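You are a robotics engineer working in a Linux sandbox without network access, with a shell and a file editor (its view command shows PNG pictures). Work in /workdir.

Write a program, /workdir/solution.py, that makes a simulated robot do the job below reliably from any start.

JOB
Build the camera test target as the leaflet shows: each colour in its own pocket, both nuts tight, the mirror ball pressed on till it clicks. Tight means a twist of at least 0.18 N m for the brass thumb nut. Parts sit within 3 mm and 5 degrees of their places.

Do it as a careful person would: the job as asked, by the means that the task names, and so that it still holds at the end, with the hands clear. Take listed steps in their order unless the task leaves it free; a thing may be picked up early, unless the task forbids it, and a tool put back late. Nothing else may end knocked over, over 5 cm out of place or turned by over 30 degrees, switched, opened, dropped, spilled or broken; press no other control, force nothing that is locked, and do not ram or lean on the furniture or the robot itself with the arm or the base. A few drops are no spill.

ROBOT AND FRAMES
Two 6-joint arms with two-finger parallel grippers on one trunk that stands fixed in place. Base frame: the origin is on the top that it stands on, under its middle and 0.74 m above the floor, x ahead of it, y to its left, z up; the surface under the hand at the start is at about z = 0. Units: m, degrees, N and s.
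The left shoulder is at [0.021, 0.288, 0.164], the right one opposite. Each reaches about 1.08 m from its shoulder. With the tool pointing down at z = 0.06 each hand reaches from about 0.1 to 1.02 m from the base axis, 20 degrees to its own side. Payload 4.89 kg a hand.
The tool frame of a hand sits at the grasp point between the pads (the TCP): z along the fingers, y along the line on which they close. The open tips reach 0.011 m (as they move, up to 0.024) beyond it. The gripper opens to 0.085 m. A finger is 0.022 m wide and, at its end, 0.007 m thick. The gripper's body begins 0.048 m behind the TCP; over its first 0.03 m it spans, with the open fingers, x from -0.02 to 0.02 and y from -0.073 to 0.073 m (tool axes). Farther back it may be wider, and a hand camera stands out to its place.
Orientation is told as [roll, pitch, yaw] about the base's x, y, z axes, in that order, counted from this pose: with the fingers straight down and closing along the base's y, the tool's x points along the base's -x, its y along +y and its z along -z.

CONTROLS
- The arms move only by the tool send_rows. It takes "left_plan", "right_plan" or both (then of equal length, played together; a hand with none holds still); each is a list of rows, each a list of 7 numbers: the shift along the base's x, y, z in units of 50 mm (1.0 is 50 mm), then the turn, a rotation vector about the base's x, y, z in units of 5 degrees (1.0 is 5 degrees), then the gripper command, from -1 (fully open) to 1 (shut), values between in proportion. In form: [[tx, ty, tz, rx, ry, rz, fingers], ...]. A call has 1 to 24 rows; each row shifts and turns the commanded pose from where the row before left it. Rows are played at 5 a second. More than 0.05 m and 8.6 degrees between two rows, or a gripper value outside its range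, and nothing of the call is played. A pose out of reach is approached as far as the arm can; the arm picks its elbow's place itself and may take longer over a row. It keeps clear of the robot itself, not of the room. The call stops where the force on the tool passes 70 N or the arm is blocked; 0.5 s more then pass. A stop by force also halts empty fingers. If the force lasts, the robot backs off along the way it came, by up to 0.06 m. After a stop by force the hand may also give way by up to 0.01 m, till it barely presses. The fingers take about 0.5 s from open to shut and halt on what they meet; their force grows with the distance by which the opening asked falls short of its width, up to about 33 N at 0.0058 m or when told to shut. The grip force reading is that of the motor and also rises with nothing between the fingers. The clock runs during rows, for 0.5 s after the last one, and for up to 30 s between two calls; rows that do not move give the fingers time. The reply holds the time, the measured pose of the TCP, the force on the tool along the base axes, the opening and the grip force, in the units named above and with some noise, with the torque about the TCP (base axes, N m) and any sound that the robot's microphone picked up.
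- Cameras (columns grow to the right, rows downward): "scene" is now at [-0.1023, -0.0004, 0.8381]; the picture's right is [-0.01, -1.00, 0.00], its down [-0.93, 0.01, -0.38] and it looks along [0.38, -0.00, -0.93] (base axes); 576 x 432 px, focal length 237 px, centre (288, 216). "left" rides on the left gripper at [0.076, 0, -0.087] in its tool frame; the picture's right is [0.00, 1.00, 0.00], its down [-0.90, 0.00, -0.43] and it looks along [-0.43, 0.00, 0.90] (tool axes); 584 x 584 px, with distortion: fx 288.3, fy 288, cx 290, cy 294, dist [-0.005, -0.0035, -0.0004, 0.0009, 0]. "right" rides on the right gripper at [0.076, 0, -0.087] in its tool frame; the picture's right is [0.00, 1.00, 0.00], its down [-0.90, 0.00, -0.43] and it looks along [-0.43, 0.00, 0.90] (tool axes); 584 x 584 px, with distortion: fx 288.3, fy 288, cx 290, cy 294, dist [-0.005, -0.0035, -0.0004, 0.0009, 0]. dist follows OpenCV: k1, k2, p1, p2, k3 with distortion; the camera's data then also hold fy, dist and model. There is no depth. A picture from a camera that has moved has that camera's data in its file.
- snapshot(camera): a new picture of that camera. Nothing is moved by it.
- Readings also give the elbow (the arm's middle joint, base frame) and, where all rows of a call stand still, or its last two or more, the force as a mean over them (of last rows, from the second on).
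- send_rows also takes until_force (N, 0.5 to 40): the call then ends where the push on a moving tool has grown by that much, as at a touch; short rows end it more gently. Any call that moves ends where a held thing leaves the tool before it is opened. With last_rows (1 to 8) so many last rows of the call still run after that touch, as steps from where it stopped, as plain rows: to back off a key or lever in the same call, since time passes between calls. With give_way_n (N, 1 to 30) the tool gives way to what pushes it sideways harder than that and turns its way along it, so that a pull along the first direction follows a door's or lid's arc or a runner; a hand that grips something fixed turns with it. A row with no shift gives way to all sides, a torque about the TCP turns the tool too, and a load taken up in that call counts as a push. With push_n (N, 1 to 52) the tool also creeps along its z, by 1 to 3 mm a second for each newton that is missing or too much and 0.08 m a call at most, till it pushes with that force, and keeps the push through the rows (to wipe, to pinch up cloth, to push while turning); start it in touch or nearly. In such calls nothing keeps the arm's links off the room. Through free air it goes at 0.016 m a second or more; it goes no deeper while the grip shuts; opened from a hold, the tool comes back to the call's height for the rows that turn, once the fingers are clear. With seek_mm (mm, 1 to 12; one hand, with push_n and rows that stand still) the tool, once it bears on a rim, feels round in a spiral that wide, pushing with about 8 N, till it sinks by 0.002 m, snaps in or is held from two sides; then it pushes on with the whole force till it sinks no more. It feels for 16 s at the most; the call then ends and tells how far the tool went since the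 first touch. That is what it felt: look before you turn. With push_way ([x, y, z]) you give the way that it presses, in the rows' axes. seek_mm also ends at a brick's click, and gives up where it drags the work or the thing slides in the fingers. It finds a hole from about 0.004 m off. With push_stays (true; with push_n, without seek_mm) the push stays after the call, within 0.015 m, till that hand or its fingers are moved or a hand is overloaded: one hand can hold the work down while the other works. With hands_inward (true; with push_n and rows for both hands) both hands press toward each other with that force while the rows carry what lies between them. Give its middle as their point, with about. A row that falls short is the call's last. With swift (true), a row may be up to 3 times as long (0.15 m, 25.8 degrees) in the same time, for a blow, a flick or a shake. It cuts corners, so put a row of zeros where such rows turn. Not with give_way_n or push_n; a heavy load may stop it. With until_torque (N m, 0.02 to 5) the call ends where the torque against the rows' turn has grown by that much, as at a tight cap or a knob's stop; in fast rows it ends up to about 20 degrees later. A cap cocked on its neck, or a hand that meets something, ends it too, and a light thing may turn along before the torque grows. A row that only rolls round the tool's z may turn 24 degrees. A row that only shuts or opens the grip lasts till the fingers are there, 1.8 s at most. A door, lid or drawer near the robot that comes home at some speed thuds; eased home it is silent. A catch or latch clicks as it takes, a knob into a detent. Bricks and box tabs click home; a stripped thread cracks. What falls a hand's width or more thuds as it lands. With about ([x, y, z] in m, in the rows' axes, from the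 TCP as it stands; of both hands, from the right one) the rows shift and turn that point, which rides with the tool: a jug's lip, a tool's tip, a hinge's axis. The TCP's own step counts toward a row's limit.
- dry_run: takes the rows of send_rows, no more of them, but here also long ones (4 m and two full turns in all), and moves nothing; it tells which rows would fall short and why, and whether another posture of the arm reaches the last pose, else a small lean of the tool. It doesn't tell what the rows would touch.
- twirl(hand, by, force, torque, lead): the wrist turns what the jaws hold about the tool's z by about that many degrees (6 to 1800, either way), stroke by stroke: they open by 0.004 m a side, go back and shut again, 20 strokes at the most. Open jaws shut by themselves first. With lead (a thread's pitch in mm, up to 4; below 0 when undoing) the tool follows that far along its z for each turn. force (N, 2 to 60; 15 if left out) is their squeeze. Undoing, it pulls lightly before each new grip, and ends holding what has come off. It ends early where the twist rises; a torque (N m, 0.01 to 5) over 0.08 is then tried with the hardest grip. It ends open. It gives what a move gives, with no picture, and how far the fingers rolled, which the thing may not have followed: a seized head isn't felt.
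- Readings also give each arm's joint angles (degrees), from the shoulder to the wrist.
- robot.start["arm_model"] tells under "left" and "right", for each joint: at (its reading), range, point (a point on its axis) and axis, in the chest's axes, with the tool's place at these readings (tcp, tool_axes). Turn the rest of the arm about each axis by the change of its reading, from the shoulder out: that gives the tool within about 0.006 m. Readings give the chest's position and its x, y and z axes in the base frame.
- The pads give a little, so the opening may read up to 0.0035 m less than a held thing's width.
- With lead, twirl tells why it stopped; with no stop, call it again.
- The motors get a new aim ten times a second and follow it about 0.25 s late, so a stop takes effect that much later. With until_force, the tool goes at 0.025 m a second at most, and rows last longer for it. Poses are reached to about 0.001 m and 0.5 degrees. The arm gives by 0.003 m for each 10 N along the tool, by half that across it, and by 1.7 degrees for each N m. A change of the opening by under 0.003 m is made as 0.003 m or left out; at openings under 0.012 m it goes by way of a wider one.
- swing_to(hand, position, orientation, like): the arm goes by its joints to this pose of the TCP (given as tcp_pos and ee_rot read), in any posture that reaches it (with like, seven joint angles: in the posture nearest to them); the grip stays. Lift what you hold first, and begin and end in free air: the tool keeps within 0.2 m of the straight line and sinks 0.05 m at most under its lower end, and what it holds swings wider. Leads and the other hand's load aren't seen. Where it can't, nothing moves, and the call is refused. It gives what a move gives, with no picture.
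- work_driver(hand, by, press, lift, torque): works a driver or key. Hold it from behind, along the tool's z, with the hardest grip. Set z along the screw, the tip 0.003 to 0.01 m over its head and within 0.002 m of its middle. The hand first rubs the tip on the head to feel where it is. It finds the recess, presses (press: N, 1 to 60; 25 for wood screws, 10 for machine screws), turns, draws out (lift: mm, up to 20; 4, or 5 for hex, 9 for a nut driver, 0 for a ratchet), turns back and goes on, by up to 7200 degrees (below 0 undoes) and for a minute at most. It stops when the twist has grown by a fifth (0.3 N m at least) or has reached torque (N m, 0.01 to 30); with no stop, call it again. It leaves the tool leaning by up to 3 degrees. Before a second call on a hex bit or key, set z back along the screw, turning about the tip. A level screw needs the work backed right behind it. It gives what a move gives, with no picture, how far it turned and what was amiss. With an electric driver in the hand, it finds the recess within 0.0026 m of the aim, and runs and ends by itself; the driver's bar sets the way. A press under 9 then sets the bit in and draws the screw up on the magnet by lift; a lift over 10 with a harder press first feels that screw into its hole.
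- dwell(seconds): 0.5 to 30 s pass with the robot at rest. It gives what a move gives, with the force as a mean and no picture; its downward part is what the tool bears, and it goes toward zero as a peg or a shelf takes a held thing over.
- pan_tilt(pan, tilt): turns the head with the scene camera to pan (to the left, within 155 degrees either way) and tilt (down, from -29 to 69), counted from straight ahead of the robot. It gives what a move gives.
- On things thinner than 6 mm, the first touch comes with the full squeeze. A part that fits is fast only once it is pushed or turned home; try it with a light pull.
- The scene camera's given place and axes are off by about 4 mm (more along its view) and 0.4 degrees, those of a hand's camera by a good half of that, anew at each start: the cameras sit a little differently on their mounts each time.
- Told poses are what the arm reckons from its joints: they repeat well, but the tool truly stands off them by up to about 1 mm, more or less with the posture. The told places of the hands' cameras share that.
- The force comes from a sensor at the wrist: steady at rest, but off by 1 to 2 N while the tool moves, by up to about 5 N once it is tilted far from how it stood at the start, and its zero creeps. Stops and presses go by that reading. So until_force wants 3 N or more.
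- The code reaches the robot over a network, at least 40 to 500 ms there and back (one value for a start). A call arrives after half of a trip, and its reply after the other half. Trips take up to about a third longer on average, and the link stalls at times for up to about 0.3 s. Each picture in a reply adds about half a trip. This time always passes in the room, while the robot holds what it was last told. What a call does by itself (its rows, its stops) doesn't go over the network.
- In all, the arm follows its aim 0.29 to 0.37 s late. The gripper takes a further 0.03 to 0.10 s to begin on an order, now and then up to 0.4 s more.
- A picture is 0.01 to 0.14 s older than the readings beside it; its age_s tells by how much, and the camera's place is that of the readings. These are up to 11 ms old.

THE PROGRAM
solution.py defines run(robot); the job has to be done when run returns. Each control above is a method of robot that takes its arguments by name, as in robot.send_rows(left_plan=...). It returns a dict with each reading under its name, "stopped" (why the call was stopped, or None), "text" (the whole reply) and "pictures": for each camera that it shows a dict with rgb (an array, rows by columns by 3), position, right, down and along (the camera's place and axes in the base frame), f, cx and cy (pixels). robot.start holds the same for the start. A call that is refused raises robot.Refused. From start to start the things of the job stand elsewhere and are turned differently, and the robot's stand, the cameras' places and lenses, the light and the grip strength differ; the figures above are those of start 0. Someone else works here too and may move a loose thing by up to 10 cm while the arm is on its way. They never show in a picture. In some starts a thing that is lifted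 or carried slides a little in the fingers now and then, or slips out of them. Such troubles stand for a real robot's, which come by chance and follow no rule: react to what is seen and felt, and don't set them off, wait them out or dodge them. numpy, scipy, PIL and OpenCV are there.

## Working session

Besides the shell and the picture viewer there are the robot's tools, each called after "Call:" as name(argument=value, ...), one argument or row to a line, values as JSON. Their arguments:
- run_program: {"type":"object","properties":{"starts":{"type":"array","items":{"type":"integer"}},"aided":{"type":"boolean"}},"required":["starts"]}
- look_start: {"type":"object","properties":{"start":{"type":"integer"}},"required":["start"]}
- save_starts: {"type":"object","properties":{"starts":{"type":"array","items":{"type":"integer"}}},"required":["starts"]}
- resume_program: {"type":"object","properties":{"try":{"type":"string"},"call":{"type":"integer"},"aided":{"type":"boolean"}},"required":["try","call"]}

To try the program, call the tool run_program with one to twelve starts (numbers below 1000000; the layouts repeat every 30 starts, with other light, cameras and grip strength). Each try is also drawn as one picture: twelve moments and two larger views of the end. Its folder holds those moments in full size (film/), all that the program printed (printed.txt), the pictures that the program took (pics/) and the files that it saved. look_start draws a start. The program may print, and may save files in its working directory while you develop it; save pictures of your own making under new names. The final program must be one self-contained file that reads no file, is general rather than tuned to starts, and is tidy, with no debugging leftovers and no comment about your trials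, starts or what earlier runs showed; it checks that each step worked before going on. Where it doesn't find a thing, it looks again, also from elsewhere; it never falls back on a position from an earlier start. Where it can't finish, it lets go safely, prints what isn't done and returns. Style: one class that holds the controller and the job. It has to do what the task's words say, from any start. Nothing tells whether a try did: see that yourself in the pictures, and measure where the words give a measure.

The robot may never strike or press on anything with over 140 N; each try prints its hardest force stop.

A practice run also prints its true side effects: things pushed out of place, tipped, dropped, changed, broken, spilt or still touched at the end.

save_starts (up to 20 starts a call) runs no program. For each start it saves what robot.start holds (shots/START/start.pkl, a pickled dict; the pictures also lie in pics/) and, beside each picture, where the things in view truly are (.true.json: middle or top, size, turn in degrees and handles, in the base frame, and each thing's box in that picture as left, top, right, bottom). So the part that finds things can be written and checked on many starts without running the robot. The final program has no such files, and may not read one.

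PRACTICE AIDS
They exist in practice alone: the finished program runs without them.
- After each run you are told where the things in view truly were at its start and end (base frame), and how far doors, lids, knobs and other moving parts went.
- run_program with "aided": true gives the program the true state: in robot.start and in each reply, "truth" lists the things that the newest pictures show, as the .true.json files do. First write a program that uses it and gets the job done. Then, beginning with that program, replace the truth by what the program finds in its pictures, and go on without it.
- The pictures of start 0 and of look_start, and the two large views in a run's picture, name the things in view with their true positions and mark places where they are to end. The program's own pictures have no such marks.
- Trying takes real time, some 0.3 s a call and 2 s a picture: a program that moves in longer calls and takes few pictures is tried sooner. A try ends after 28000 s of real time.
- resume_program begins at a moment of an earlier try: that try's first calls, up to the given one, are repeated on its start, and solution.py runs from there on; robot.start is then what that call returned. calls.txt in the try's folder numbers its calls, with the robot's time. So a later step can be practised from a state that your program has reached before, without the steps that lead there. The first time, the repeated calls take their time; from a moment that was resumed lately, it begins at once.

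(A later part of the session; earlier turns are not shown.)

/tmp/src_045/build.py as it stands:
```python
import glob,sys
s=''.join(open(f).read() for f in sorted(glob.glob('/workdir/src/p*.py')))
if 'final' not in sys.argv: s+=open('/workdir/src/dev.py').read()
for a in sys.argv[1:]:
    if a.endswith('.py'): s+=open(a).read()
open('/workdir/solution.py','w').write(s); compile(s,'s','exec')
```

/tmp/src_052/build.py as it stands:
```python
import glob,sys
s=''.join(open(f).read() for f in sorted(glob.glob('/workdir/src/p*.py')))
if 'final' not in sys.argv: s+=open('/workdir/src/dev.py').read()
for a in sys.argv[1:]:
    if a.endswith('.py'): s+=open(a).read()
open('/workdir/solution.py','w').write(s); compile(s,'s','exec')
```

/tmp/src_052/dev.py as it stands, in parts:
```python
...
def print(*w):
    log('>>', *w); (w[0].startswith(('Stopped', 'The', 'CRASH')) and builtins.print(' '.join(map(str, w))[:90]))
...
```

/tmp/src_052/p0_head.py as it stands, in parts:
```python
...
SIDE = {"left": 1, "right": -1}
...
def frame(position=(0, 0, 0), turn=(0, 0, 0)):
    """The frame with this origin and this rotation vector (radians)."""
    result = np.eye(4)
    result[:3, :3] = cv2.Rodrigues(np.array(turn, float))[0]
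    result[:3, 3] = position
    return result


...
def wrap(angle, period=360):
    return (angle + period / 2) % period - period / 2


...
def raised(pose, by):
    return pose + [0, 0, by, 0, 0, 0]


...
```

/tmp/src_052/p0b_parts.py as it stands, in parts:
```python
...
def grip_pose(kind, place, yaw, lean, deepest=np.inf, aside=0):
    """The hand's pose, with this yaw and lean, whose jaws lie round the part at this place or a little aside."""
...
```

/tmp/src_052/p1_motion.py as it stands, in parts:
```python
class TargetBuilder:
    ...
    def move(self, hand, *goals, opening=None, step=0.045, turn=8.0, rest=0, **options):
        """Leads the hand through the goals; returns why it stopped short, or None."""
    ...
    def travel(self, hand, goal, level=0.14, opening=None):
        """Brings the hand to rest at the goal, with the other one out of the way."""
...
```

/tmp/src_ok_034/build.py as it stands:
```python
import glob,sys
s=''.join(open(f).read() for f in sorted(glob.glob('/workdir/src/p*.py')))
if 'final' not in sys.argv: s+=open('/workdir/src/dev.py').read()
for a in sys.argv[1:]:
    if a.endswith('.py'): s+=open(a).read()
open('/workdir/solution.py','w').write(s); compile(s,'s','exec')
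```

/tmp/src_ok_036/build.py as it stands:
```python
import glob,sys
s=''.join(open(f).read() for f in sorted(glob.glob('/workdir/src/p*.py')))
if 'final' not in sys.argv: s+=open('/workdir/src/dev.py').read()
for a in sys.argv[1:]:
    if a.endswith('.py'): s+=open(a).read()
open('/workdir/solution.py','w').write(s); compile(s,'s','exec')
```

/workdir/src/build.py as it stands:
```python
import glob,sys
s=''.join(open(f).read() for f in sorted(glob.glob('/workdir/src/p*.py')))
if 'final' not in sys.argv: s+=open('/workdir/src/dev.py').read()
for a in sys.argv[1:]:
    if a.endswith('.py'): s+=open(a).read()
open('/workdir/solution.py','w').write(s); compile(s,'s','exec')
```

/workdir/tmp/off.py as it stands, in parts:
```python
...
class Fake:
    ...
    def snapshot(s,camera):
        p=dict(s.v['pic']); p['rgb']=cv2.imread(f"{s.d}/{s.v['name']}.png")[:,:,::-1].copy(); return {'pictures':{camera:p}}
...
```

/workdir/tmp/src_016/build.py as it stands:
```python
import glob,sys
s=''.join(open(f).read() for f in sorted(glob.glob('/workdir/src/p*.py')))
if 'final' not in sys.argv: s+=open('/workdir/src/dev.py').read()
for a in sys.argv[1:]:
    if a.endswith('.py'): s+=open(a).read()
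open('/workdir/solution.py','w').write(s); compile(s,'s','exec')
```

Call:
resume_program(
  try="053_start212",
  call=690,
  aided=true,
)

```text
start 212: the program ran to its end; ended at 1052 s after 26 calls; force stops 0; side effects: none; picture: runs/063_start212/film.png
truly, at the start (base frame, m): target base middle [0.226, -0.058, 0.02], turned 167.0 degrees; red block middle [0.232, -0.349, 0.013], turned -99.0 degrees; green block middle [0.299, -0.416, 0.013], turned -84.0 degrees; blue block middle [0.204, -0.272, 0.013], turned -84.0 degrees; white block middle [0.291, -0.34, 0.013], turned -84.0 degrees; grey block middle [0.219, -0.424, 0.013], turned -84.0 degrees; yellow block middle [0.284, -0.265, 0.013], turned -84.0 degrees; window mask middle [0.28, 0.21, 0.025], turned -99.0 degrees; brass thumb nut middle [0.19, 0.3, 0.012], turned -99.0 degrees; brass thumb nut middle [0.18, 0.231, 0.012], turned -99.0 degrees; mirror ball middle [0.164, 0.157, 0.035], turned -99.0 degrees; target leaflet middle [0.521, -0.055, 0.133], turned -80.0 degrees; mask tray middle [0.242, 0.216, 0.008], turned -99.0 degrees; folded blue t-shirt middle [0.535, 0.386, 0.031], turned -89.0 degrees
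truly, at the end (base frame, m): target base middle [0.224, -0.058, 0.02], turned 167.0 degrees; red block middle [0.278, -0.073, 0.019], turned -103.0 degrees; green block middle [0.224, -0.061, 0.019], turned -103.0 degrees; blue block middle [0.169, -0.049, 0.019], turned -102.0 degrees; white block middle [0.291, -0.018, 0.019], turned -103.0 degrees; grey block middle [0.236, -0.007, 0.019], turned -103.0 degrees; yellow block middle [0.181, 0.006, 0.019], turned -102.0 degrees; window mask middle [0.23, -0.034, 0.038], turned -13.0 degrees; brass thumb nut middle [0.128, -0.012, 0.04], turned 146.0 degrees; mirror ball middle [0.21, -0.122, 0.059], turned -114.0 degrees; mask tray middle [0.242, 0.216, 0.008], turned -99.0 degrees; block tray middle [0.252, -0.344, 0.006], turned -84.0 degrees; target leaflet middle [0.521, -0.055, 0.133], turned -80.0 degrees; yellow t-shirt middle [0.518, -0.47, 0.036], its own corners (two of the hem, then the upper outer ends) [[0.439, -0.475, 0.005], [0.511, -0.467, 0.005], [0.567, -0.569, 0.005], [0.463, -0.394, 0.005]], the middle of its top edge [0.602, -0.493, 0.009], 20% lying open; blue washing tub middle [0.515, -0.48, 0.043], turned -90.0 degrees
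nut at [ 0.331 -0.057  0.04 ] undoing twist 0.29 after 1 steps; nut turned by 0 deg
nut at [ 0.128 -0.012  0.04 ] undoing twist 0.29 after 1 steps; nut turned by 1 deg
```

```bash
cd /workdir
cat > tmp/x_trace.py <<'EOF'


def run(robot):
    start = dict(robot.dwell(seconds=0.5))
    start["pictures"] = {h: robot.snapshot(camera=h)["pictures"][h] for h in SIDE}
    robot.start = start
    j = TargetBuilder(robot); h = j.working = "left"; j.rear = 0.45
    j.travel(h, np.array([0.33, 0.03, 0.32, 0, 0, 0]), opening=0.05)
    nuts = lambda T: [t for t in T if "nut" in t["name"]]
    t = min(nuts(robot.snapshot(camera=h)["truth"]), key=lambda t: t["centre"][1])
    c = np.array(t["centre"]); pose = grip_pose("nut", frame((c[0], c[1], t["foot_top_z"][0])), -10, 0)
    mine = lambda: min(nuts(robot.snapshot(camera=h)["truth"]), key=lambda o: np.linalg.norm(np.subtract(o["centre"], c)))
    j.travel(h, raised(pose, 0.03), level=0.12, opening=0.036)
    before = mine()["yaw"]
    j.move(h, pose, until_force=5); j.move(h, rest=2); zero = j.reading[h + "_torque"][2]
    j.move(h, opening=0); print("grip", j.reading[h + "_gripper_force"])
    for way, n in WAYS:
        out = []
        for k in range(n):
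            j.move(h, j.aim[h] + [0, 0, 0, 0, 0, -3 * way], rest=2); r = j.reading
            out.append("%.2f/%d" % (r[h + "_torque"][2] - zero, -wrap(mine()["yaw"] - before)))
        print("way", way, " ".join(out), "F", r[h + "_contact_force"])
WAYS = ((1, 24), (-1, 34))
EOF
python3 src/build.py final tmp/x_trace.py
```

```text
(no output)
```

Call:
resume_program(
  try="053_start209",
  call=808,
  aided=true,
)

```text
start 209: the program ran to its end; ended at 1257 s after 128 calls; force stops 0; side effects: tg nut0 is still touched; picture: runs/064_start209/film.png
truly, at the start (base frame, m): target base middle [0.251, -0.022, 0.02], turned -153.0 degrees; red block middle [0.262, -0.299, 0.013], turned -12.0 degrees; green block middle [0.354, -0.38, 0.013], turned -91.0 degrees; blue block middle [0.278, -0.226, 0.013], turned -91.0 degrees; white block middle [0.356, -0.304, 0.013], turned -91.0 degrees; grey block middle [0.274, -0.378, 0.013], turned -91.0 degrees; yellow block middle [0.358, -0.228, 0.013], turned -91.0 degrees; window mask middle [0.338, 0.263, 0.025], turned -94.0 degrees; brass thumb nut middle [0.241, 0.345, 0.012], turned -94.0 degrees; brass thumb nut middle [0.237, 0.275, 0.012], turned -94.0 degrees; mirror ball middle [0.228, 0.201, 0.035], turned -94.0 degrees; target leaflet middle [0.579, 0.006, 0.133], turned -92.0 degrees; folded blue t-shirt middle [0.585, 0.435, 0.031], turned -89.0 degrees; folded red t-shirt middle [0.595, 0.439, 0.01], turned -91.0 degrees; yellow t-shirt middle [0.568, -0.421, 0.036], its own corners (two of the hem, then the upper outer ends) [[0.489, -0.425, 0.005], [0.561, -0.417, 0.005], [0.617, -0.519, 0.005], [0.513, -0.344, 0.005]], the middle of its top edge [0.652, -0.444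, 0.009], 20% lying open; blue washing tub middle [0.565, -0.43, 0.043], turned -90.0 degrees
truly, at the end (base frame, m): target base middle [0.251, -0.021, 0.02], turned -154.0 degrees; red block middle [0.302, 0.0, 0.019], turned 27.0 degrees; green block middle [0.252, -0.025, 0.019], turned -63.0 degrees; blue block middle [0.203, -0.05, 0.019], turned -64.0 degrees; white block middle [0.277, 0.051, 0.019], turned -63.0 degrees; grey block middle [0.227, 0.026, 0.019], turned -63.0 degrees; yellow block middle [0.178, 0.0, 0.019], turned -64.0 degrees; window mask middle [0.24, 0.001, 0.038], turned 27.0 degrees; brass thumb nut middle [0.147, -0.046, 0.04], turned -49.0 degrees; brass thumb nut middle [0.333, 0.047, 0.04], turned 64.0 degrees; mirror ball middle [0.28, -0.08, 0.059], turned -140.0 degrees; block tray middle [0.316, -0.303, 0.006], turned -91.0 degrees; mask tray middle [0.304, 0.266, 0.008], turned -95.0 degrees; yellow t-shirt middle [0.568, -0.421, 0.036], its own corners (two of the hem, then the upper outer ends) [[0.489, -0.425, 0.005], [0.561, -0.417, 0.005], [0.617, -0.519, 0.005], [0.513, -0.344, 0.005]], the middle of its top edge [0.652, -0.444, 0.009], 20% lying open; target leaflet middle [0.579, 0.006, 0.133], turned -92.0 degrees; blue washing tub middle [0.565, -0.43, 0.043], turned -90.0 degrees
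grip 27.9
way 1 0.14/0 0.13/0 0.08/0 0.04/0 0.04/0 -0.05/0 -0.13/0 0.15/0 0.28/0 0.39/0 0.30/0 0.22/0 0.21/0 0.26/0 0.10/0 0.13/0 0.10/0 0.03/0 0.05/0 -0.06/0 -0.08/0 -0.10/0 0.14/0 0.38/0 F [0.7, -1.0, -0.4]
way -1 -0.11/0 -0.13/-3 -0.13/-5 -0.19/-8 -0.27/-11 -0.23/-14 -0.07/-17 -0.19/-20 -0.18/-23 -0.17/-26 -0.09/-29 -0.04/-32 -0.20/-35 -0.19/-38 -0.10/-41 -0.14/-44 -0.13/-47 -0.05/-50 -0.06/-53 -0.11/-56 -0.04/-59 -0.09/-62 -0.06/-65 -0.08/-68 -0.08/-71 -0.08/-74 -0.08/-77 -0.08/-80 -0.09/-83 -0.10/-86 -0.08/-89 -0.09/-92 -0.07/-95 -0.08/-98 F [0.0, -0.3, -2.8]
```

Call:
resume_program(
  try="053_start211",
  call=589,
  aided=true,
)

```text
start 211: the program ran to its end; ended at 946 s after 128 calls; force stops 0; side effects: tg nut1 is still touched; picture: runs/065_start211/film.png
truly, at the start (base frame, m): target base middle [0.251, -0.023, 0.02], turned -98.0 degrees; red block middle [0.289, -0.332, 0.013], turned 104.0 degrees; green block middle [0.35, -0.384, 0.013], turned -86.0 degrees; blue block middle [0.258, -0.238, 0.013], turned -86.0 degrees; white block middle [0.344, -0.308, 0.013], turned -86.0 degrees; grey block middle [0.27, -0.39, 0.013], turned -86.0 degrees; yellow block middle [0.338, -0.232, 0.013], turned -86.0 degrees; window mask middle [0.353, 0.305, 0.025], turned -94.0 degrees; brass thumb nut middle [0.228, 0.333, 0.012], turned -83.0 degrees; brass thumb nut middle [0.237, 0.263, 0.012], turned -83.0 degrees; mirror ball middle [0.243, 0.188, 0.035], turned -83.0 degrees; yellow t-shirt middle [0.568, -0.42, 0.036], its own corners (two of the hem, then the upper outer ends) [[0.489, -0.425, 0.005], [0.561, -0.417, 0.005], [0.617, -0.519, 0.005], [0.513, -0.344, 0.005]], the middle of its top edge [0.652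, -0.443, 0.009], 20% lying open; blue washing tub middle [0.565, -0.43, 0.043], turned -90.0 degrees; target leaflet middle [0.568, -0.023, 0.133], turned -98.0 degrees; block tray middle [0.304, -0.311, 0.006], turned -86.0 degrees; mask tray middle [0.301, 0.266, 0.008], turned -83.0 degrees
truly, at the end (base frame, m): target base middle [0.251, -0.023, 0.02], turned -97.0 degrees; red block middle [0.262, 0.032, 0.019], turned 83.0 degrees; green block middle [0.255, -0.023, 0.019], turned -97.0 degrees; blue block middle [0.249, -0.078, 0.019], turned -97.0 degrees; white block middle [0.206, 0.039, 0.019], turned -97.0 degrees; grey block middle [0.199, -0.016, 0.019], turned -97.0 degrees; yellow block middle [0.193, -0.072, 0.019], turned -97.0 degrees; window mask middle [0.227, -0.021, 0.038], turned -97.0 degrees; brass thumb nut middle [0.24, 0.083, 0.04], turned 135.0 degrees; brass thumb nut middle [0.214, -0.123, 0.04], turned -48.0 degrees; mirror ball middle [0.316, -0.031, 0.059], turned -98.0 degrees; block tray middle [0.304, -0.311, 0.006], turned -86.0 degrees; target leaflet middle [0.568, -0.023, 0.133], turned -98.0 degrees; mask tray middle [0.301, 0.266, 0.008], turned -83.0 degrees; yellow t-shirt middle [0.568, -0.42, 0.036], its own corners (two of the hem, then the upper outer ends) [[0.489, -0.425, 0.005], [0.561, -0.417, 0.005], [0.617, -0.519, 0.005], [0.513, -0.344, 0.005]], the middle of its top edge [0.652, -0.443, 0.009], 20% lying open; blue washing tub middle [0.565, -0.43, 0.043], turned -90.0 degrees
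grip 43.3
way 1 -0.06/0 -0.02/0 0.27/0 0.62/0 0.59/0 0.50/0 0.50/0 0.37/0 0.34/0 0.30/0 0.28/0 0.18/0 0.01/0 0.00/0 -0.03/0 -0.05/0 -0.03/0 0.27/0 0.60/0 0.61/0 0.34/0 0.45/0 0.45/0 0.33/0 F [-3.2, -2.8, -0.8]
way -1 -0.11/0 -0.08/-1 -0.07/-1 -0.01/-1 0.11/-1 -0.06/-1 -0.14/-3 -0.14/-6 -0.17/-8 -0.07/-11 -0.04/-14 -0.18/-17 -0.08/-20 -0.05/-23 -0.05/-26 -0.08/-29 -0.10/-32 -0.06/-35 -0.10/-38 -0.06/-41 -0.11/-44 -0.08/-47 -0.08/-50 -0.09/-53 -0.05/-56 -0.04/-59 -0.10/-62 -0.11/-65 -0.10/-68 -0.12/-71 -0.12/-74 -0.10/-77 -0.11/-80 -0.09/-83 F [-1.3, 0.1, 2.9]
```

```bash
cd /workdir
sed -i 's/^WAYS = .*/WAYS = ((-1, 28), (1, 48), (-1, 22))/' tmp/x_trace.py; python3 src/build.py final tmp/x_trace.py; grep -a "worked.* 0.38" runs/045_*/log.txt | sed 's/.*start//; s/.log.txt: *\[[^]]*\]//' | paste - - | cut -c1-150
```

```text
107 worked first nut 0.38 True turns 6.54 grip 33.7	107 worked second nut 0.38 True turns 6.36 grip 33.6
108 worked first nut 0.38 True turns 6.40 grip 41.6	108 worked second nut 0.38 True turns 6.22 grip 41.9
109 worked first nut 0.38 True turns 6.77 grip 26.8	109 worked second nut 0.38 True turns 6.48 grip 28.3
110 worked first nut 0.38 True turns 6.82 grip 28.8	110 worked second nut 0.38 True turns 6.37 grip 29.1
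111 worked first nut 0.38 True turns 6.79 grip 26.1	111 worked second nut 0.38 True turns 6.64 grip 25.8
112 worked first nut 0.38 True turns 6.26 grip 36.8	112 worked second nut 0.38 True turns 6.35 grip 36.7
113 worked first nut 0.38 True turns 6.83 grip 24.0	113 worked second nut 0.38 True turns 6.66 grip 24.0
114 worked first nut 0.38 True turns 6.43 grip 42.1	114 worked second nut 0.38 True turns 6.35 grip 41.9
115 worked first nut 0.38 True turns 6.92 grip 27.6	115 worked second nut 0.38 True turns 6.21 grip 28.0
116 worked first nut 0.38 True turns 6.42 grip 31.4	116 worked second nut 0.38 True turns 6.51 grip 31.7
```

Call:
resume_program(
  try="053_start211",
  call=589,
  aided=true,
)

```text
start 211: the program ran to its end; ended at 1013 s after 208 calls; force stops 0; side effects: tg nut1 is still touched; picture: runs/066_start211/film.png
truly, at the start (base frame, m): target base middle [0.251, -0.023, 0.02], turned -98.0 degrees; red block middle [0.289, -0.332, 0.013], turned 104.0 degrees; green block middle [0.35, -0.384, 0.013], turned -86.0 degrees; blue block middle [0.258, -0.238, 0.013], turned -86.0 degrees; white block middle [0.344, -0.308, 0.013], turned -86.0 degrees; grey block middle [0.27, -0.39, 0.013], turned -86.0 degrees; yellow block middle [0.338, -0.232, 0.013], turned -86.0 degrees; window mask middle [0.353, 0.305, 0.025], turned -94.0 degrees; brass thumb nut middle [0.228, 0.333, 0.012], turned -83.0 degrees; brass thumb nut middle [0.237, 0.263, 0.012], turned -83.0 degrees; mirror ball middle [0.243, 0.188, 0.035], turned -83.0 degrees; yellow t-shirt middle [0.568, -0.42, 0.036], its own corners (two of the hem, then the upper outer ends) [[0.489, -0.425, 0.005], [0.561, -0.417, 0.005], [0.617, -0.519, 0.005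], [0.513, -0.344, 0.005]], the middle of its top edge [0.652, -0.443, 0.009], 20% lying open; blue washing tub middle [0.565, -0.43, 0.043], turned -90.0 degrees; target leaflet middle [0.568, -0.023, 0.133], turned -98.0 degrees; block tray middle [0.304, -0.311, 0.006], turned -86.0 degrees; mask tray middle [0.301, 0.266, 0.008], turned -83.0 degrees
truly, at the end (base frame, m): target base middle [0.251, -0.023, 0.02], turned -97.0 degrees; red block middle [0.262, 0.032, 0.019], turned 83.0 degrees; green block middle [0.255, -0.023, 0.019], turned -97.0 degrees; blue block middle [0.249, -0.079, 0.019], turned -97.0 degrees; grey block middle [0.199, -0.016, 0.019], turned -97.0 degrees; yellow block middle [0.193, -0.072, 0.019], turned -97.0 degrees; window mask middle [0.227, -0.021, 0.038], turned -97.0 degrees; brass thumb nut middle [0.24, 0.083, 0.04], turned 135.0 degrees; brass thumb nut middle [0.214, -0.123, 0.04], turned -72.0 degrees; mirror ball middle [0.316, -0.031, 0.059], turned -98.0 degrees; block tray middle [0.304, -0.311, 0.006], turned -86.0 degrees; target leaflet middle [0.568, -0.023, 0.133], turned -98.0 degrees; mask tray middle [0.301, 0.266, 0.008], turned -83.0 degrees; yellow t-shirt middle [0.568, -0.42, 0.036], its own corners (two of the hem, then the upper outer ends) [[0.489, -0.425, 0.005], [0.561, -0.417, 0.005], [0.617, -0.519, 0.005], [0.513, -0.344, 0.005]], the middle of its top edge [0.652, -0.443, 0.009], 20% lying open; blue washing tub middle [0.565, -0.43, 0.043], turned -90.0 degrees
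grip 43.3
way -1 -0.15/-3 -0.14/-6 -0.18/-9 -0.10/-12 -0.11/-15 -0.17/-19 -0.12/-22 -0.10/-25 -0.09/-28 -0.09/-31 -0.08/-34 -0.10/-37 -0.09/-40 -0.08/-43 -0.08/-46 -0.09/-49 -0.09/-52 -0.08/-55 -0.09/-58 -0.10/-61 -0.09/-65 -0.09/-68 -0.10/-71 -0.11/-74 -0.09/-77 -0.09/-80 -0.09/-83 -0.08/-86 F [-1.8, 3.1, 0.4]
way 1 -0.05/-87 0.07/-85 0.07/-83 0.06/-80 0.04/-77 0.02/-74 0.01/-71 0.00/-68 0.06/-65 0.07/-62 0.08/-59 0.02/-56 0.10/-54 0.09/-51 0.07/-48 0.09/-45 0.11/-42 0.10/-39 0.07/-36 0.14/-33 0.11/-30 0.13/-27 0.16/-24 0.15/-21 0.22/-18 0.18/-15 0.19/-13 0.11/-10 0.11/-7 0.14/-4 0.13/-1 0.64/0 0.58/0 0.46/0 0.46/0 0.41/0 0.38/0 0.22/0 0.25/0 0.16/0 0.10/0 0.02/0 -0.04/0 -0.09/0 -0.04/0 0.28/0 0.60/0 0.46/0 F [-1.9, 2.0, -0.2]
way -1 0.15/0 -0.11/0 -0.16/-3 -0.06/-6 -0.24/-8 -0.08/-11 -0.16/-14 -0.13/-17 -0.13/-20 -0.05/-23 -0.04/-26 -0.04/-29 -0.05/-32 -0.03/-35 -0.06/-38 -0.03/-41 -0.06/-44 -0.07/-47 -0.09/-50 -0.08/-53 -0.04/-56 -0.05/-59 F [-0.4, -0.3, -1.0]
```

```bash
cd /workdir
python3 - <<'EOF'
s=open('tmp/x_trace.py').read()
s=s[:s.index('    for way, n in WAYS')]+'''    out, top = [], 0
    for k in range(160):
        j.move(h, j.aim[h] + [0, 0, 0, 0, 0, 0.25]); tw = zero - j.reading[h + "_torque"][2]
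        out.append("%.2f" % tw)
        if k % 4 == 3:
            turned = wrap(mine()["yaw"] - before); out.append("(%d)" % turned)
            if turned > 5: break
    print(" ".join(out))
    j.move(h, opening=0.036); j.move(h, raised(j.aim[h], 0.03))
'''
open('tmp/x_fine.py','w').write(s)
EOF
python3 src/build.py final tmp/x_fine.py
```

```text
(no output)
```

Call:
resume_program(
  try="053_start211",
  call=589,
  aided=true,
)

```text
start 211: the program ran to its end; ended at 871 s after 39 calls; force stops 0; side effects: none; picture: runs/067_start211/film.png
truly, at the start (base frame, m): target base middle [0.251, -0.023, 0.02], turned -98.0 degrees; red block middle [0.289, -0.332, 0.013], turned 104.0 degrees; green block middle [0.35, -0.384, 0.013], turned -86.0 degrees; blue block middle [0.258, -0.238, 0.013], turned -86.0 degrees; white block middle [0.344, -0.308, 0.013], turned -86.0 degrees; grey block middle [0.27, -0.39, 0.013], turned -86.0 degrees; yellow block middle [0.338, -0.232, 0.013], turned -86.0 degrees; window mask middle [0.353, 0.305, 0.025], turned -94.0 degrees; brass thumb nut middle [0.228, 0.333, 0.012], turned -83.0 degrees; brass thumb nut middle [0.237, 0.263, 0.012], turned -83.0 degrees; mirror ball middle [0.243, 0.188, 0.035], turned -83.0 degrees; yellow t-shirt middle [0.568, -0.42, 0.036], its own corners (two of the hem, then the upper outer ends) [[0.489, -0.425, 0.005], [0.561, -0.417, 0.005], [0.617, -0.519, 0.005], [0.513, -0.344, 0.005]], the middle of its top edge [0.652, -0.443, 0.009], 20% lying open; blue washing tub middle [0.565, -0.43, 0.043], turned -90.0 degrees; target leaflet middle [0.568, -0.023, 0.133], turned -98.0 degrees; block tray middle [0.304, -0.311, 0.006], turned -86.0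 degrees; mask tray middle [0.301, 0.266, 0.008], turned -83.0 degrees
truly, at the end (base frame, m): target base middle [0.251, -0.023, 0.02], turned -97.0 degrees; red block middle [0.261, 0.032, 0.019], turned 83.0 degrees; green block middle [0.254, -0.023, 0.019], turned -97.0 degrees; blue block middle [0.248, -0.079, 0.019], turned -97.0 degrees; grey block middle [0.199, -0.016, 0.019], turned -97.0 degrees; yellow block middle [0.192, -0.071, 0.019], turned -97.0 degrees; window mask middle [0.226, -0.02, 0.038], turned -97.0 degrees; brass thumb nut middle [0.24, 0.083, 0.04], turned 134.0 degrees; brass thumb nut middle [0.214, -0.123, 0.04], turned -125.0 degrees; mirror ball middle [0.316, -0.031, 0.059], turned -98.0 degrees; block tray middle [0.304, -0.311, 0.006], turned -86.0 degrees; target leaflet middle [0.568, -0.023, 0.133], turned -98.0 degrees; mask tray middle [0.301, 0.266, 0.008], turned -83.0 degrees; yellow t-shirt middle [0.568, -0.42, 0.036], its own corners (two of the hem, then the upper outer ends) [[0.489, -0.425, 0.005], [0.561, -0.417, 0.005], [0.617, -0.519, 0.005], [0.513, -0.344, 0.005]], the middle of its top edge [0.652, -0.443, 0.009], 20% lying open; blue washing tub middle [0.565, -0.43, 0.043], turned -90.0 degrees
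grip 43.3
0.18 0.09 0.16 0.17 (1) 0.09 0.18 0.16 0.16 (3) 0.05 0.16 0.17 0.10 (4) 0.15 0.15 0.19 0.16 (5) 0.10 0.14 0.15 0.07 (6)
```

Call:
resume_program(
  try="053_start209",
  call=808,
  aided=true,
)

```text
start 209: the program ran to its end; ended at 1276 s after 149 calls; force stops 0; side effects: none; picture: runs/068_start209/film.png
truly, at the start (base frame, m): target base middle [0.251, -0.022, 0.02], turned -153.0 degrees; red block middle [0.262, -0.299, 0.013], turned -12.0 degrees; green block middle [0.354, -0.38, 0.013], turned -91.0 degrees; blue block middle [0.278, -0.226, 0.013], turned -91.0 degrees; white block middle [0.356, -0.304, 0.013], turned -91.0 degrees; grey block middle [0.274, -0.378, 0.013], turned -91.0 degrees; yellow block middle [0.358, -0.228, 0.013], turned -91.0 degrees; window mask middle [0.338, 0.263, 0.025], turned -94.0 degrees; brass thumb nut middle [0.241, 0.345, 0.012], turned -94.0 degrees; brass thumb nut middle [0.237, 0.275, 0.012], turned -94.0 degrees; mirror ball middle [0.228, 0.201, 0.035], turned -94.0 degrees; target leaflet middle [0.579, 0.006, 0.133], turned -92.0 degrees; folded blue t-shirt middle [0.585, 0.435, 0.031], turned -89.0 degrees; folded red t-shirt middle [0.595, 0.439, 0.01], turned -91.0 degrees; yellow t-shirt middle [0.568, -0.421, 0.036], its own corners (two of the hem, then the upper outer ends) [[0.489, -0.425, 0.005], [0.561, -0.417, 0.005], [0.617, -0.519, 0.005], [0.513, -0.344, 0.005]], the middle of its top edge [0.652, -0.444, 0.009], 20% lying open; blue washing tub middle [0.565, -0.43, 0.043], turned -90.0 degrees
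truly, at the end (base frame, m): target base middle [0.251, -0.021, 0.02], turned -153.0 degrees; red block middle [0.302, 0.0, 0.019], turned 27.0 degrees; green block middle [0.252, -0.024, 0.019], turned -64.0 degrees; blue block middle [0.202, -0.05, 0.019], turned -63.0 degrees; white block middle [0.277, 0.051, 0.019], turned -63.0 degrees; yellow block middle [0.178, 0.0, 0.019], turned -63.0 degrees; window mask middle [0.24, 0.001, 0.038], turned 27.0 degrees; brass thumb nut middle [0.147, -0.046, 0.04], turned -141.0 degrees; brass thumb nut middle [0.333, 0.047, 0.04], turned 64.0 degrees; mirror ball middle [0.28, -0.08, 0.059], turned -140.0 degrees; block tray middle [0.316, -0.303, 0.006], turned -91.0 degrees; mask tray middle [0.304, 0.266, 0.008], turned -95.0 degrees; yellow t-shirt middle [0.568, -0.421, 0.036], its own corners (two of the hem, then the upper outer ends) [[0.489, -0.425, 0.005], [0.561, -0.417, 0.005], [0.617, -0.519, 0.005], [0.513, -0.344, 0.005]], the middle of its top edge [0.652, -0.444, 0.009], 20% lying open; target leaflet middle [0.579, 0.006, 0.133], turned -92.0 degrees; blue washing tub middle [0.565, -0.43, 0.043], turned -90.0 degrees
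grip 27.9
0.10 0.05 0.15 0.08 (0) 0.13 0.08 0.12 0.16 (1) 0.03 0.15 0.06 0.12 (1) -0.01 0.12 0.02 0.10 (1) 0.10 0.08 0.12 0.04 (1) 0.12 0.04 0.09 0.00 (2) 0.09 0.04 0.09 0.01 (2) 0.07 0.02 0.10 0.10 (2) 0.07 0.09 0.02 0.01 (2) 0.05 0.03 0.05 0.03 (2) 0.04 -0.03 0.05 -0.02 (2) 0.04 -0.02 0.02 -0.06 (2) -0.09 -0.04 -0.10 0.00 (2) -0.08 -0.05 -0.01 -0.08 (2) -0.03 -0.01 -0.08 -0.01 (2) -0.10 -0.04 -0.05 -0.04 (2) -0.09 -0.04 -0.03 -0.13 (2) -0.05 -0.06 -0.13 -0.10 (2) -0.09 -0.08 -0.09 -0.07 (2) -0.09 -0.08 -0.04 0.04 (2) 0.00 -0.10 0.03 0.11 (2) 0.05 0.17 0.08 0.13 (2) 0.13 0.11 0.09 0.16 (3) 0.24 0.10 0.12 0.10 (3) 0.20 0.22 0.22 0.14 (4) 0.20 0.23 0.12 0.14 (5) 0.20 0.05 0.18 0.17 (6)
```

```bash
cd /workdir; ls -d runs/02[5-8]*; for d in runs/025* runs/026* runs/028*; do echo == $d; tail -32 $d/solution.py | grep -n "" | tail -0; (cat $d/printed.txt; cat $d/log.txt 2>/dev/null) | tail -14 | cut -c1-900; done | head -120
```

```text
runs/025_start3
runs/026_start1
runs/027_start12
runs/027_start14
runs/028_start14
== runs/025_start3
(np.float64(85.0), np.float64(-80.0)) (0.038, -5.0, [-166.0])
spun (0.033, -118.0, [-165.0])
1908 [0.03, 0.03, 0.05, 0.02, 0.05, 0.03, 0.03, 0.05, 0.05, 0.03, 0.02, 0.0] (0.032, 62.0, [-165.0])
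2088 [0.01, 0.03, 0.07, 0.13, 0.2, 0.25, 0.45, 0.37, 0.22, 0.12, 0.11, 0.01, 0.36, 0.26, 0.23, 0.1, 0.03, 0.41] (0.032, -7.0, [-165.0])
2253 [0.03, 0.41, 0.29, 0.22, 0.14, 0.01, 0.49, 0.34, 0.25, 0.2, 0.06, -0.04, 0.37, 0.28, 0.18, 0.11, -0.01, 0.4] (0.033, -7.0, [-166.0])
2419 [-0.02, 0.41, 0.31, 0.22, 0.12, 0.03, 0.51, 0.31, 0.26, 0.17, 0.05, 0.28, 0.33, 0.28, 0.19, 0.08, 0.01, 0.43] (0.032, -8.0, [-166.0])
2585 [0.03, 0.42, 0.31, 0.21, 0.17, 0.05, 0.46, 0.37, 0.26, 0.19, 0.09, -0.04, 0.37, 0.31, 0.23, 0.12, 0.06, -0.03, 0.38] (0.032, -10.0, [-168.0])
2757 [0.08, -0.04, 0.35, 0.27, 0.2, 0.06, 0.01, 0.35, 0.28, 0.19, 0.14, -0.02, 0.43, 0.3, 0.24, 0.15, 0.09, 0.06, 0.49, 0.43] (0.032, -9.0, [-167.0])
2929 [0.05, 0.44, 0.36, 0.27, 0.13, 0.09, -0.05, 0.34, 0.27, 0.17, 0.1, -0.04, 0.34, 0.31, 0.2, 0.11, -0.02, 0.37] (0.032, -8.0, [-166.0])
3095 [-0.02, 0.42, 0.34, 0.21, 0.18, 0.08, -0.01, 0.42, 0.29, 0.23, 0.09, -0.01, 0.44, 0.28, 0.25, 0.13, 0.04, 0.42] (0.032, -7.0, [-165.0])
3261 [0.04, 0.42, 0.37, 0.23, 0.19, 0.06, -0.06, 0.39, 0.27, 0.24, 0.12, 0.0, 0.41, 0.33, 0.23, 0.15, 0.09, 0.2, 0.43] (0.032, -7.0, [-165.0])
== runs/026_start1
NUT second nut [0.01, 0.02, 0.02, 0.01, 0.0, -0.09, 0.14, 0.17, 0.63, 0.38, 0.3, 0.21, 0.09, -0.02, 0.48] (2163.0, (0.032, 359.0, 0, [[0.015, 0.035]]))
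      STOP 383 stopped in row 3 (left hand): the held thing left the tool; the commanded pose is now the measured one
Traceback (most recent call last):
  File "solution.py", line 1491, in run
    try: j.build()
         ~~~~~~~^^
  File "solution.py", line 1520, in build
    j.turn_nut(hand, name, 15 if not tw or tw[-1] < .06 else 7, rest=1); tw.append(round(j.reading[hand + '_torque'][2] - rest, 2))
    ~~~~~~~~~~^^^^^^^^^^^^^^^^^^^^^^^^^^^^^^^^^^^^^^^^^^^^^^^^^^^^^^^^^
  File "solution.py", line 1308, in turn_nut
    raise RuntimeError(f"the hand stopped in turning it ({stopped})")
RuntimeError: the hand stopped in turning it (stopped in row 3 (left hand): the held thing left the tool; the commanded pose is now the measured one)

>> CRASH
== runs/028_start14
   [209 279s v31]   above -0.6 err [ 0.5  0.1 -0.9 -0.   0.4  0.8] F [0.1, 0.6, 0.9]
   [219 288s v33]   sits second nut True [ 0.3  0.1 -0.8 -0.1 -0.3  0. ] r0.73 T(392 -13 f38 y-85 t0)
NUT second nut (0.038, 270.0, 0, [[0.027, 0.047]])
NUT spun (1911.0, (0.033, 159.0, 0, [[0.027, 0.047]]))
NUT first nut [-0.03, -0.01, -0.02, -0.02, -0.05, -0.04, -0.04, -0.06, -0.04, -0.02, -0.05] (2076.0, (0.032, 354.0, 0, [[0.027, 0.047]]))
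NUT second nut [0.01, 0.0, 0.0, -0.01, 0.02, 0.02, 0.02, -0.01, 0.02, 0.02, 0.0] (2078.0, (0.032, 352.0, 0, [[0.027, 0.047]]))
NUT first nut [0.0, 0.0, 0.0, 0.02, 0.0, -0.02, -0.01, -0.01, 0.01, -0.01, -0.02] (2241.0, (0.032, 189.0, 0, [[0.027, 0.047]]))
NUT second nut [0.01, -0.02, 0.02, -0.01, 0.01, -0.01, 0.01, 0.0, -0.01, -0.01, 0.01] (2243.0, (0.032, 187.0, 0, [[0.027, 0.047]]))
NUT first nut [0.07, 0.04, 0.03, 0.03, 0.02, 0.06, 0.06, 0.03, 0.03, -0.01, 0.0, 0.05, 0.05] (2408.0, (0.031, 22.0, 0, [[0.027, 0.047]]))
NUT second nut [0.02, -0.02, -0.02, -0.01, 0.04, -0.03, 0.01, -0.01, -0.01, -0.01, 0.03] (2403.0, (0.031, 27.0, 0, [[0.027, 0.047]]))
NUT first nut [0.12, 0.2, 0.21, 0.37, 0.4, 0.27, 0.23, 0.08, -0.08, 0.63, 0.36, 0.43, 0.25, 0.1] (2455.0, (0.031, 335.0, 0, [[0.027, 0.047]]))
NUT second nut [0.03, 0.17, 0.26, 0.32, 0.21, 0.13, -0.01, 0.31, 0.56, 0.44, 0.43] (2457.0, (0.031, 333.0, 0, [[0.027, 0.047]]))
NUT undo first nut [-0.03, -0.46, -0.38, -0.29, -0.14, -0.21, -0.08, -0.05, -0.03, -0.02, -0.01, 0.01, 0.0, 0.02] (2394.0, (0.031, 36.0, 0, [[0.027, 0.047]]))
NUT undo second nut [-0.33, -0.47, -0.4, -0.37, -0.24, -0.33, -0.29, -0.18, -0.2, -0.21, -0.21, -0.17, -0.18, -0.17] (2394.0, (0.031, 36.0, 0, [[0.027, 0.047]]))
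```

```bash
cd /workdir; python3 src/build.py final; cmp solution.py tmp/solution_final_053.py && echo same; wc solution.py
```

```text
same
 1543  9684 82942 solution.py
```

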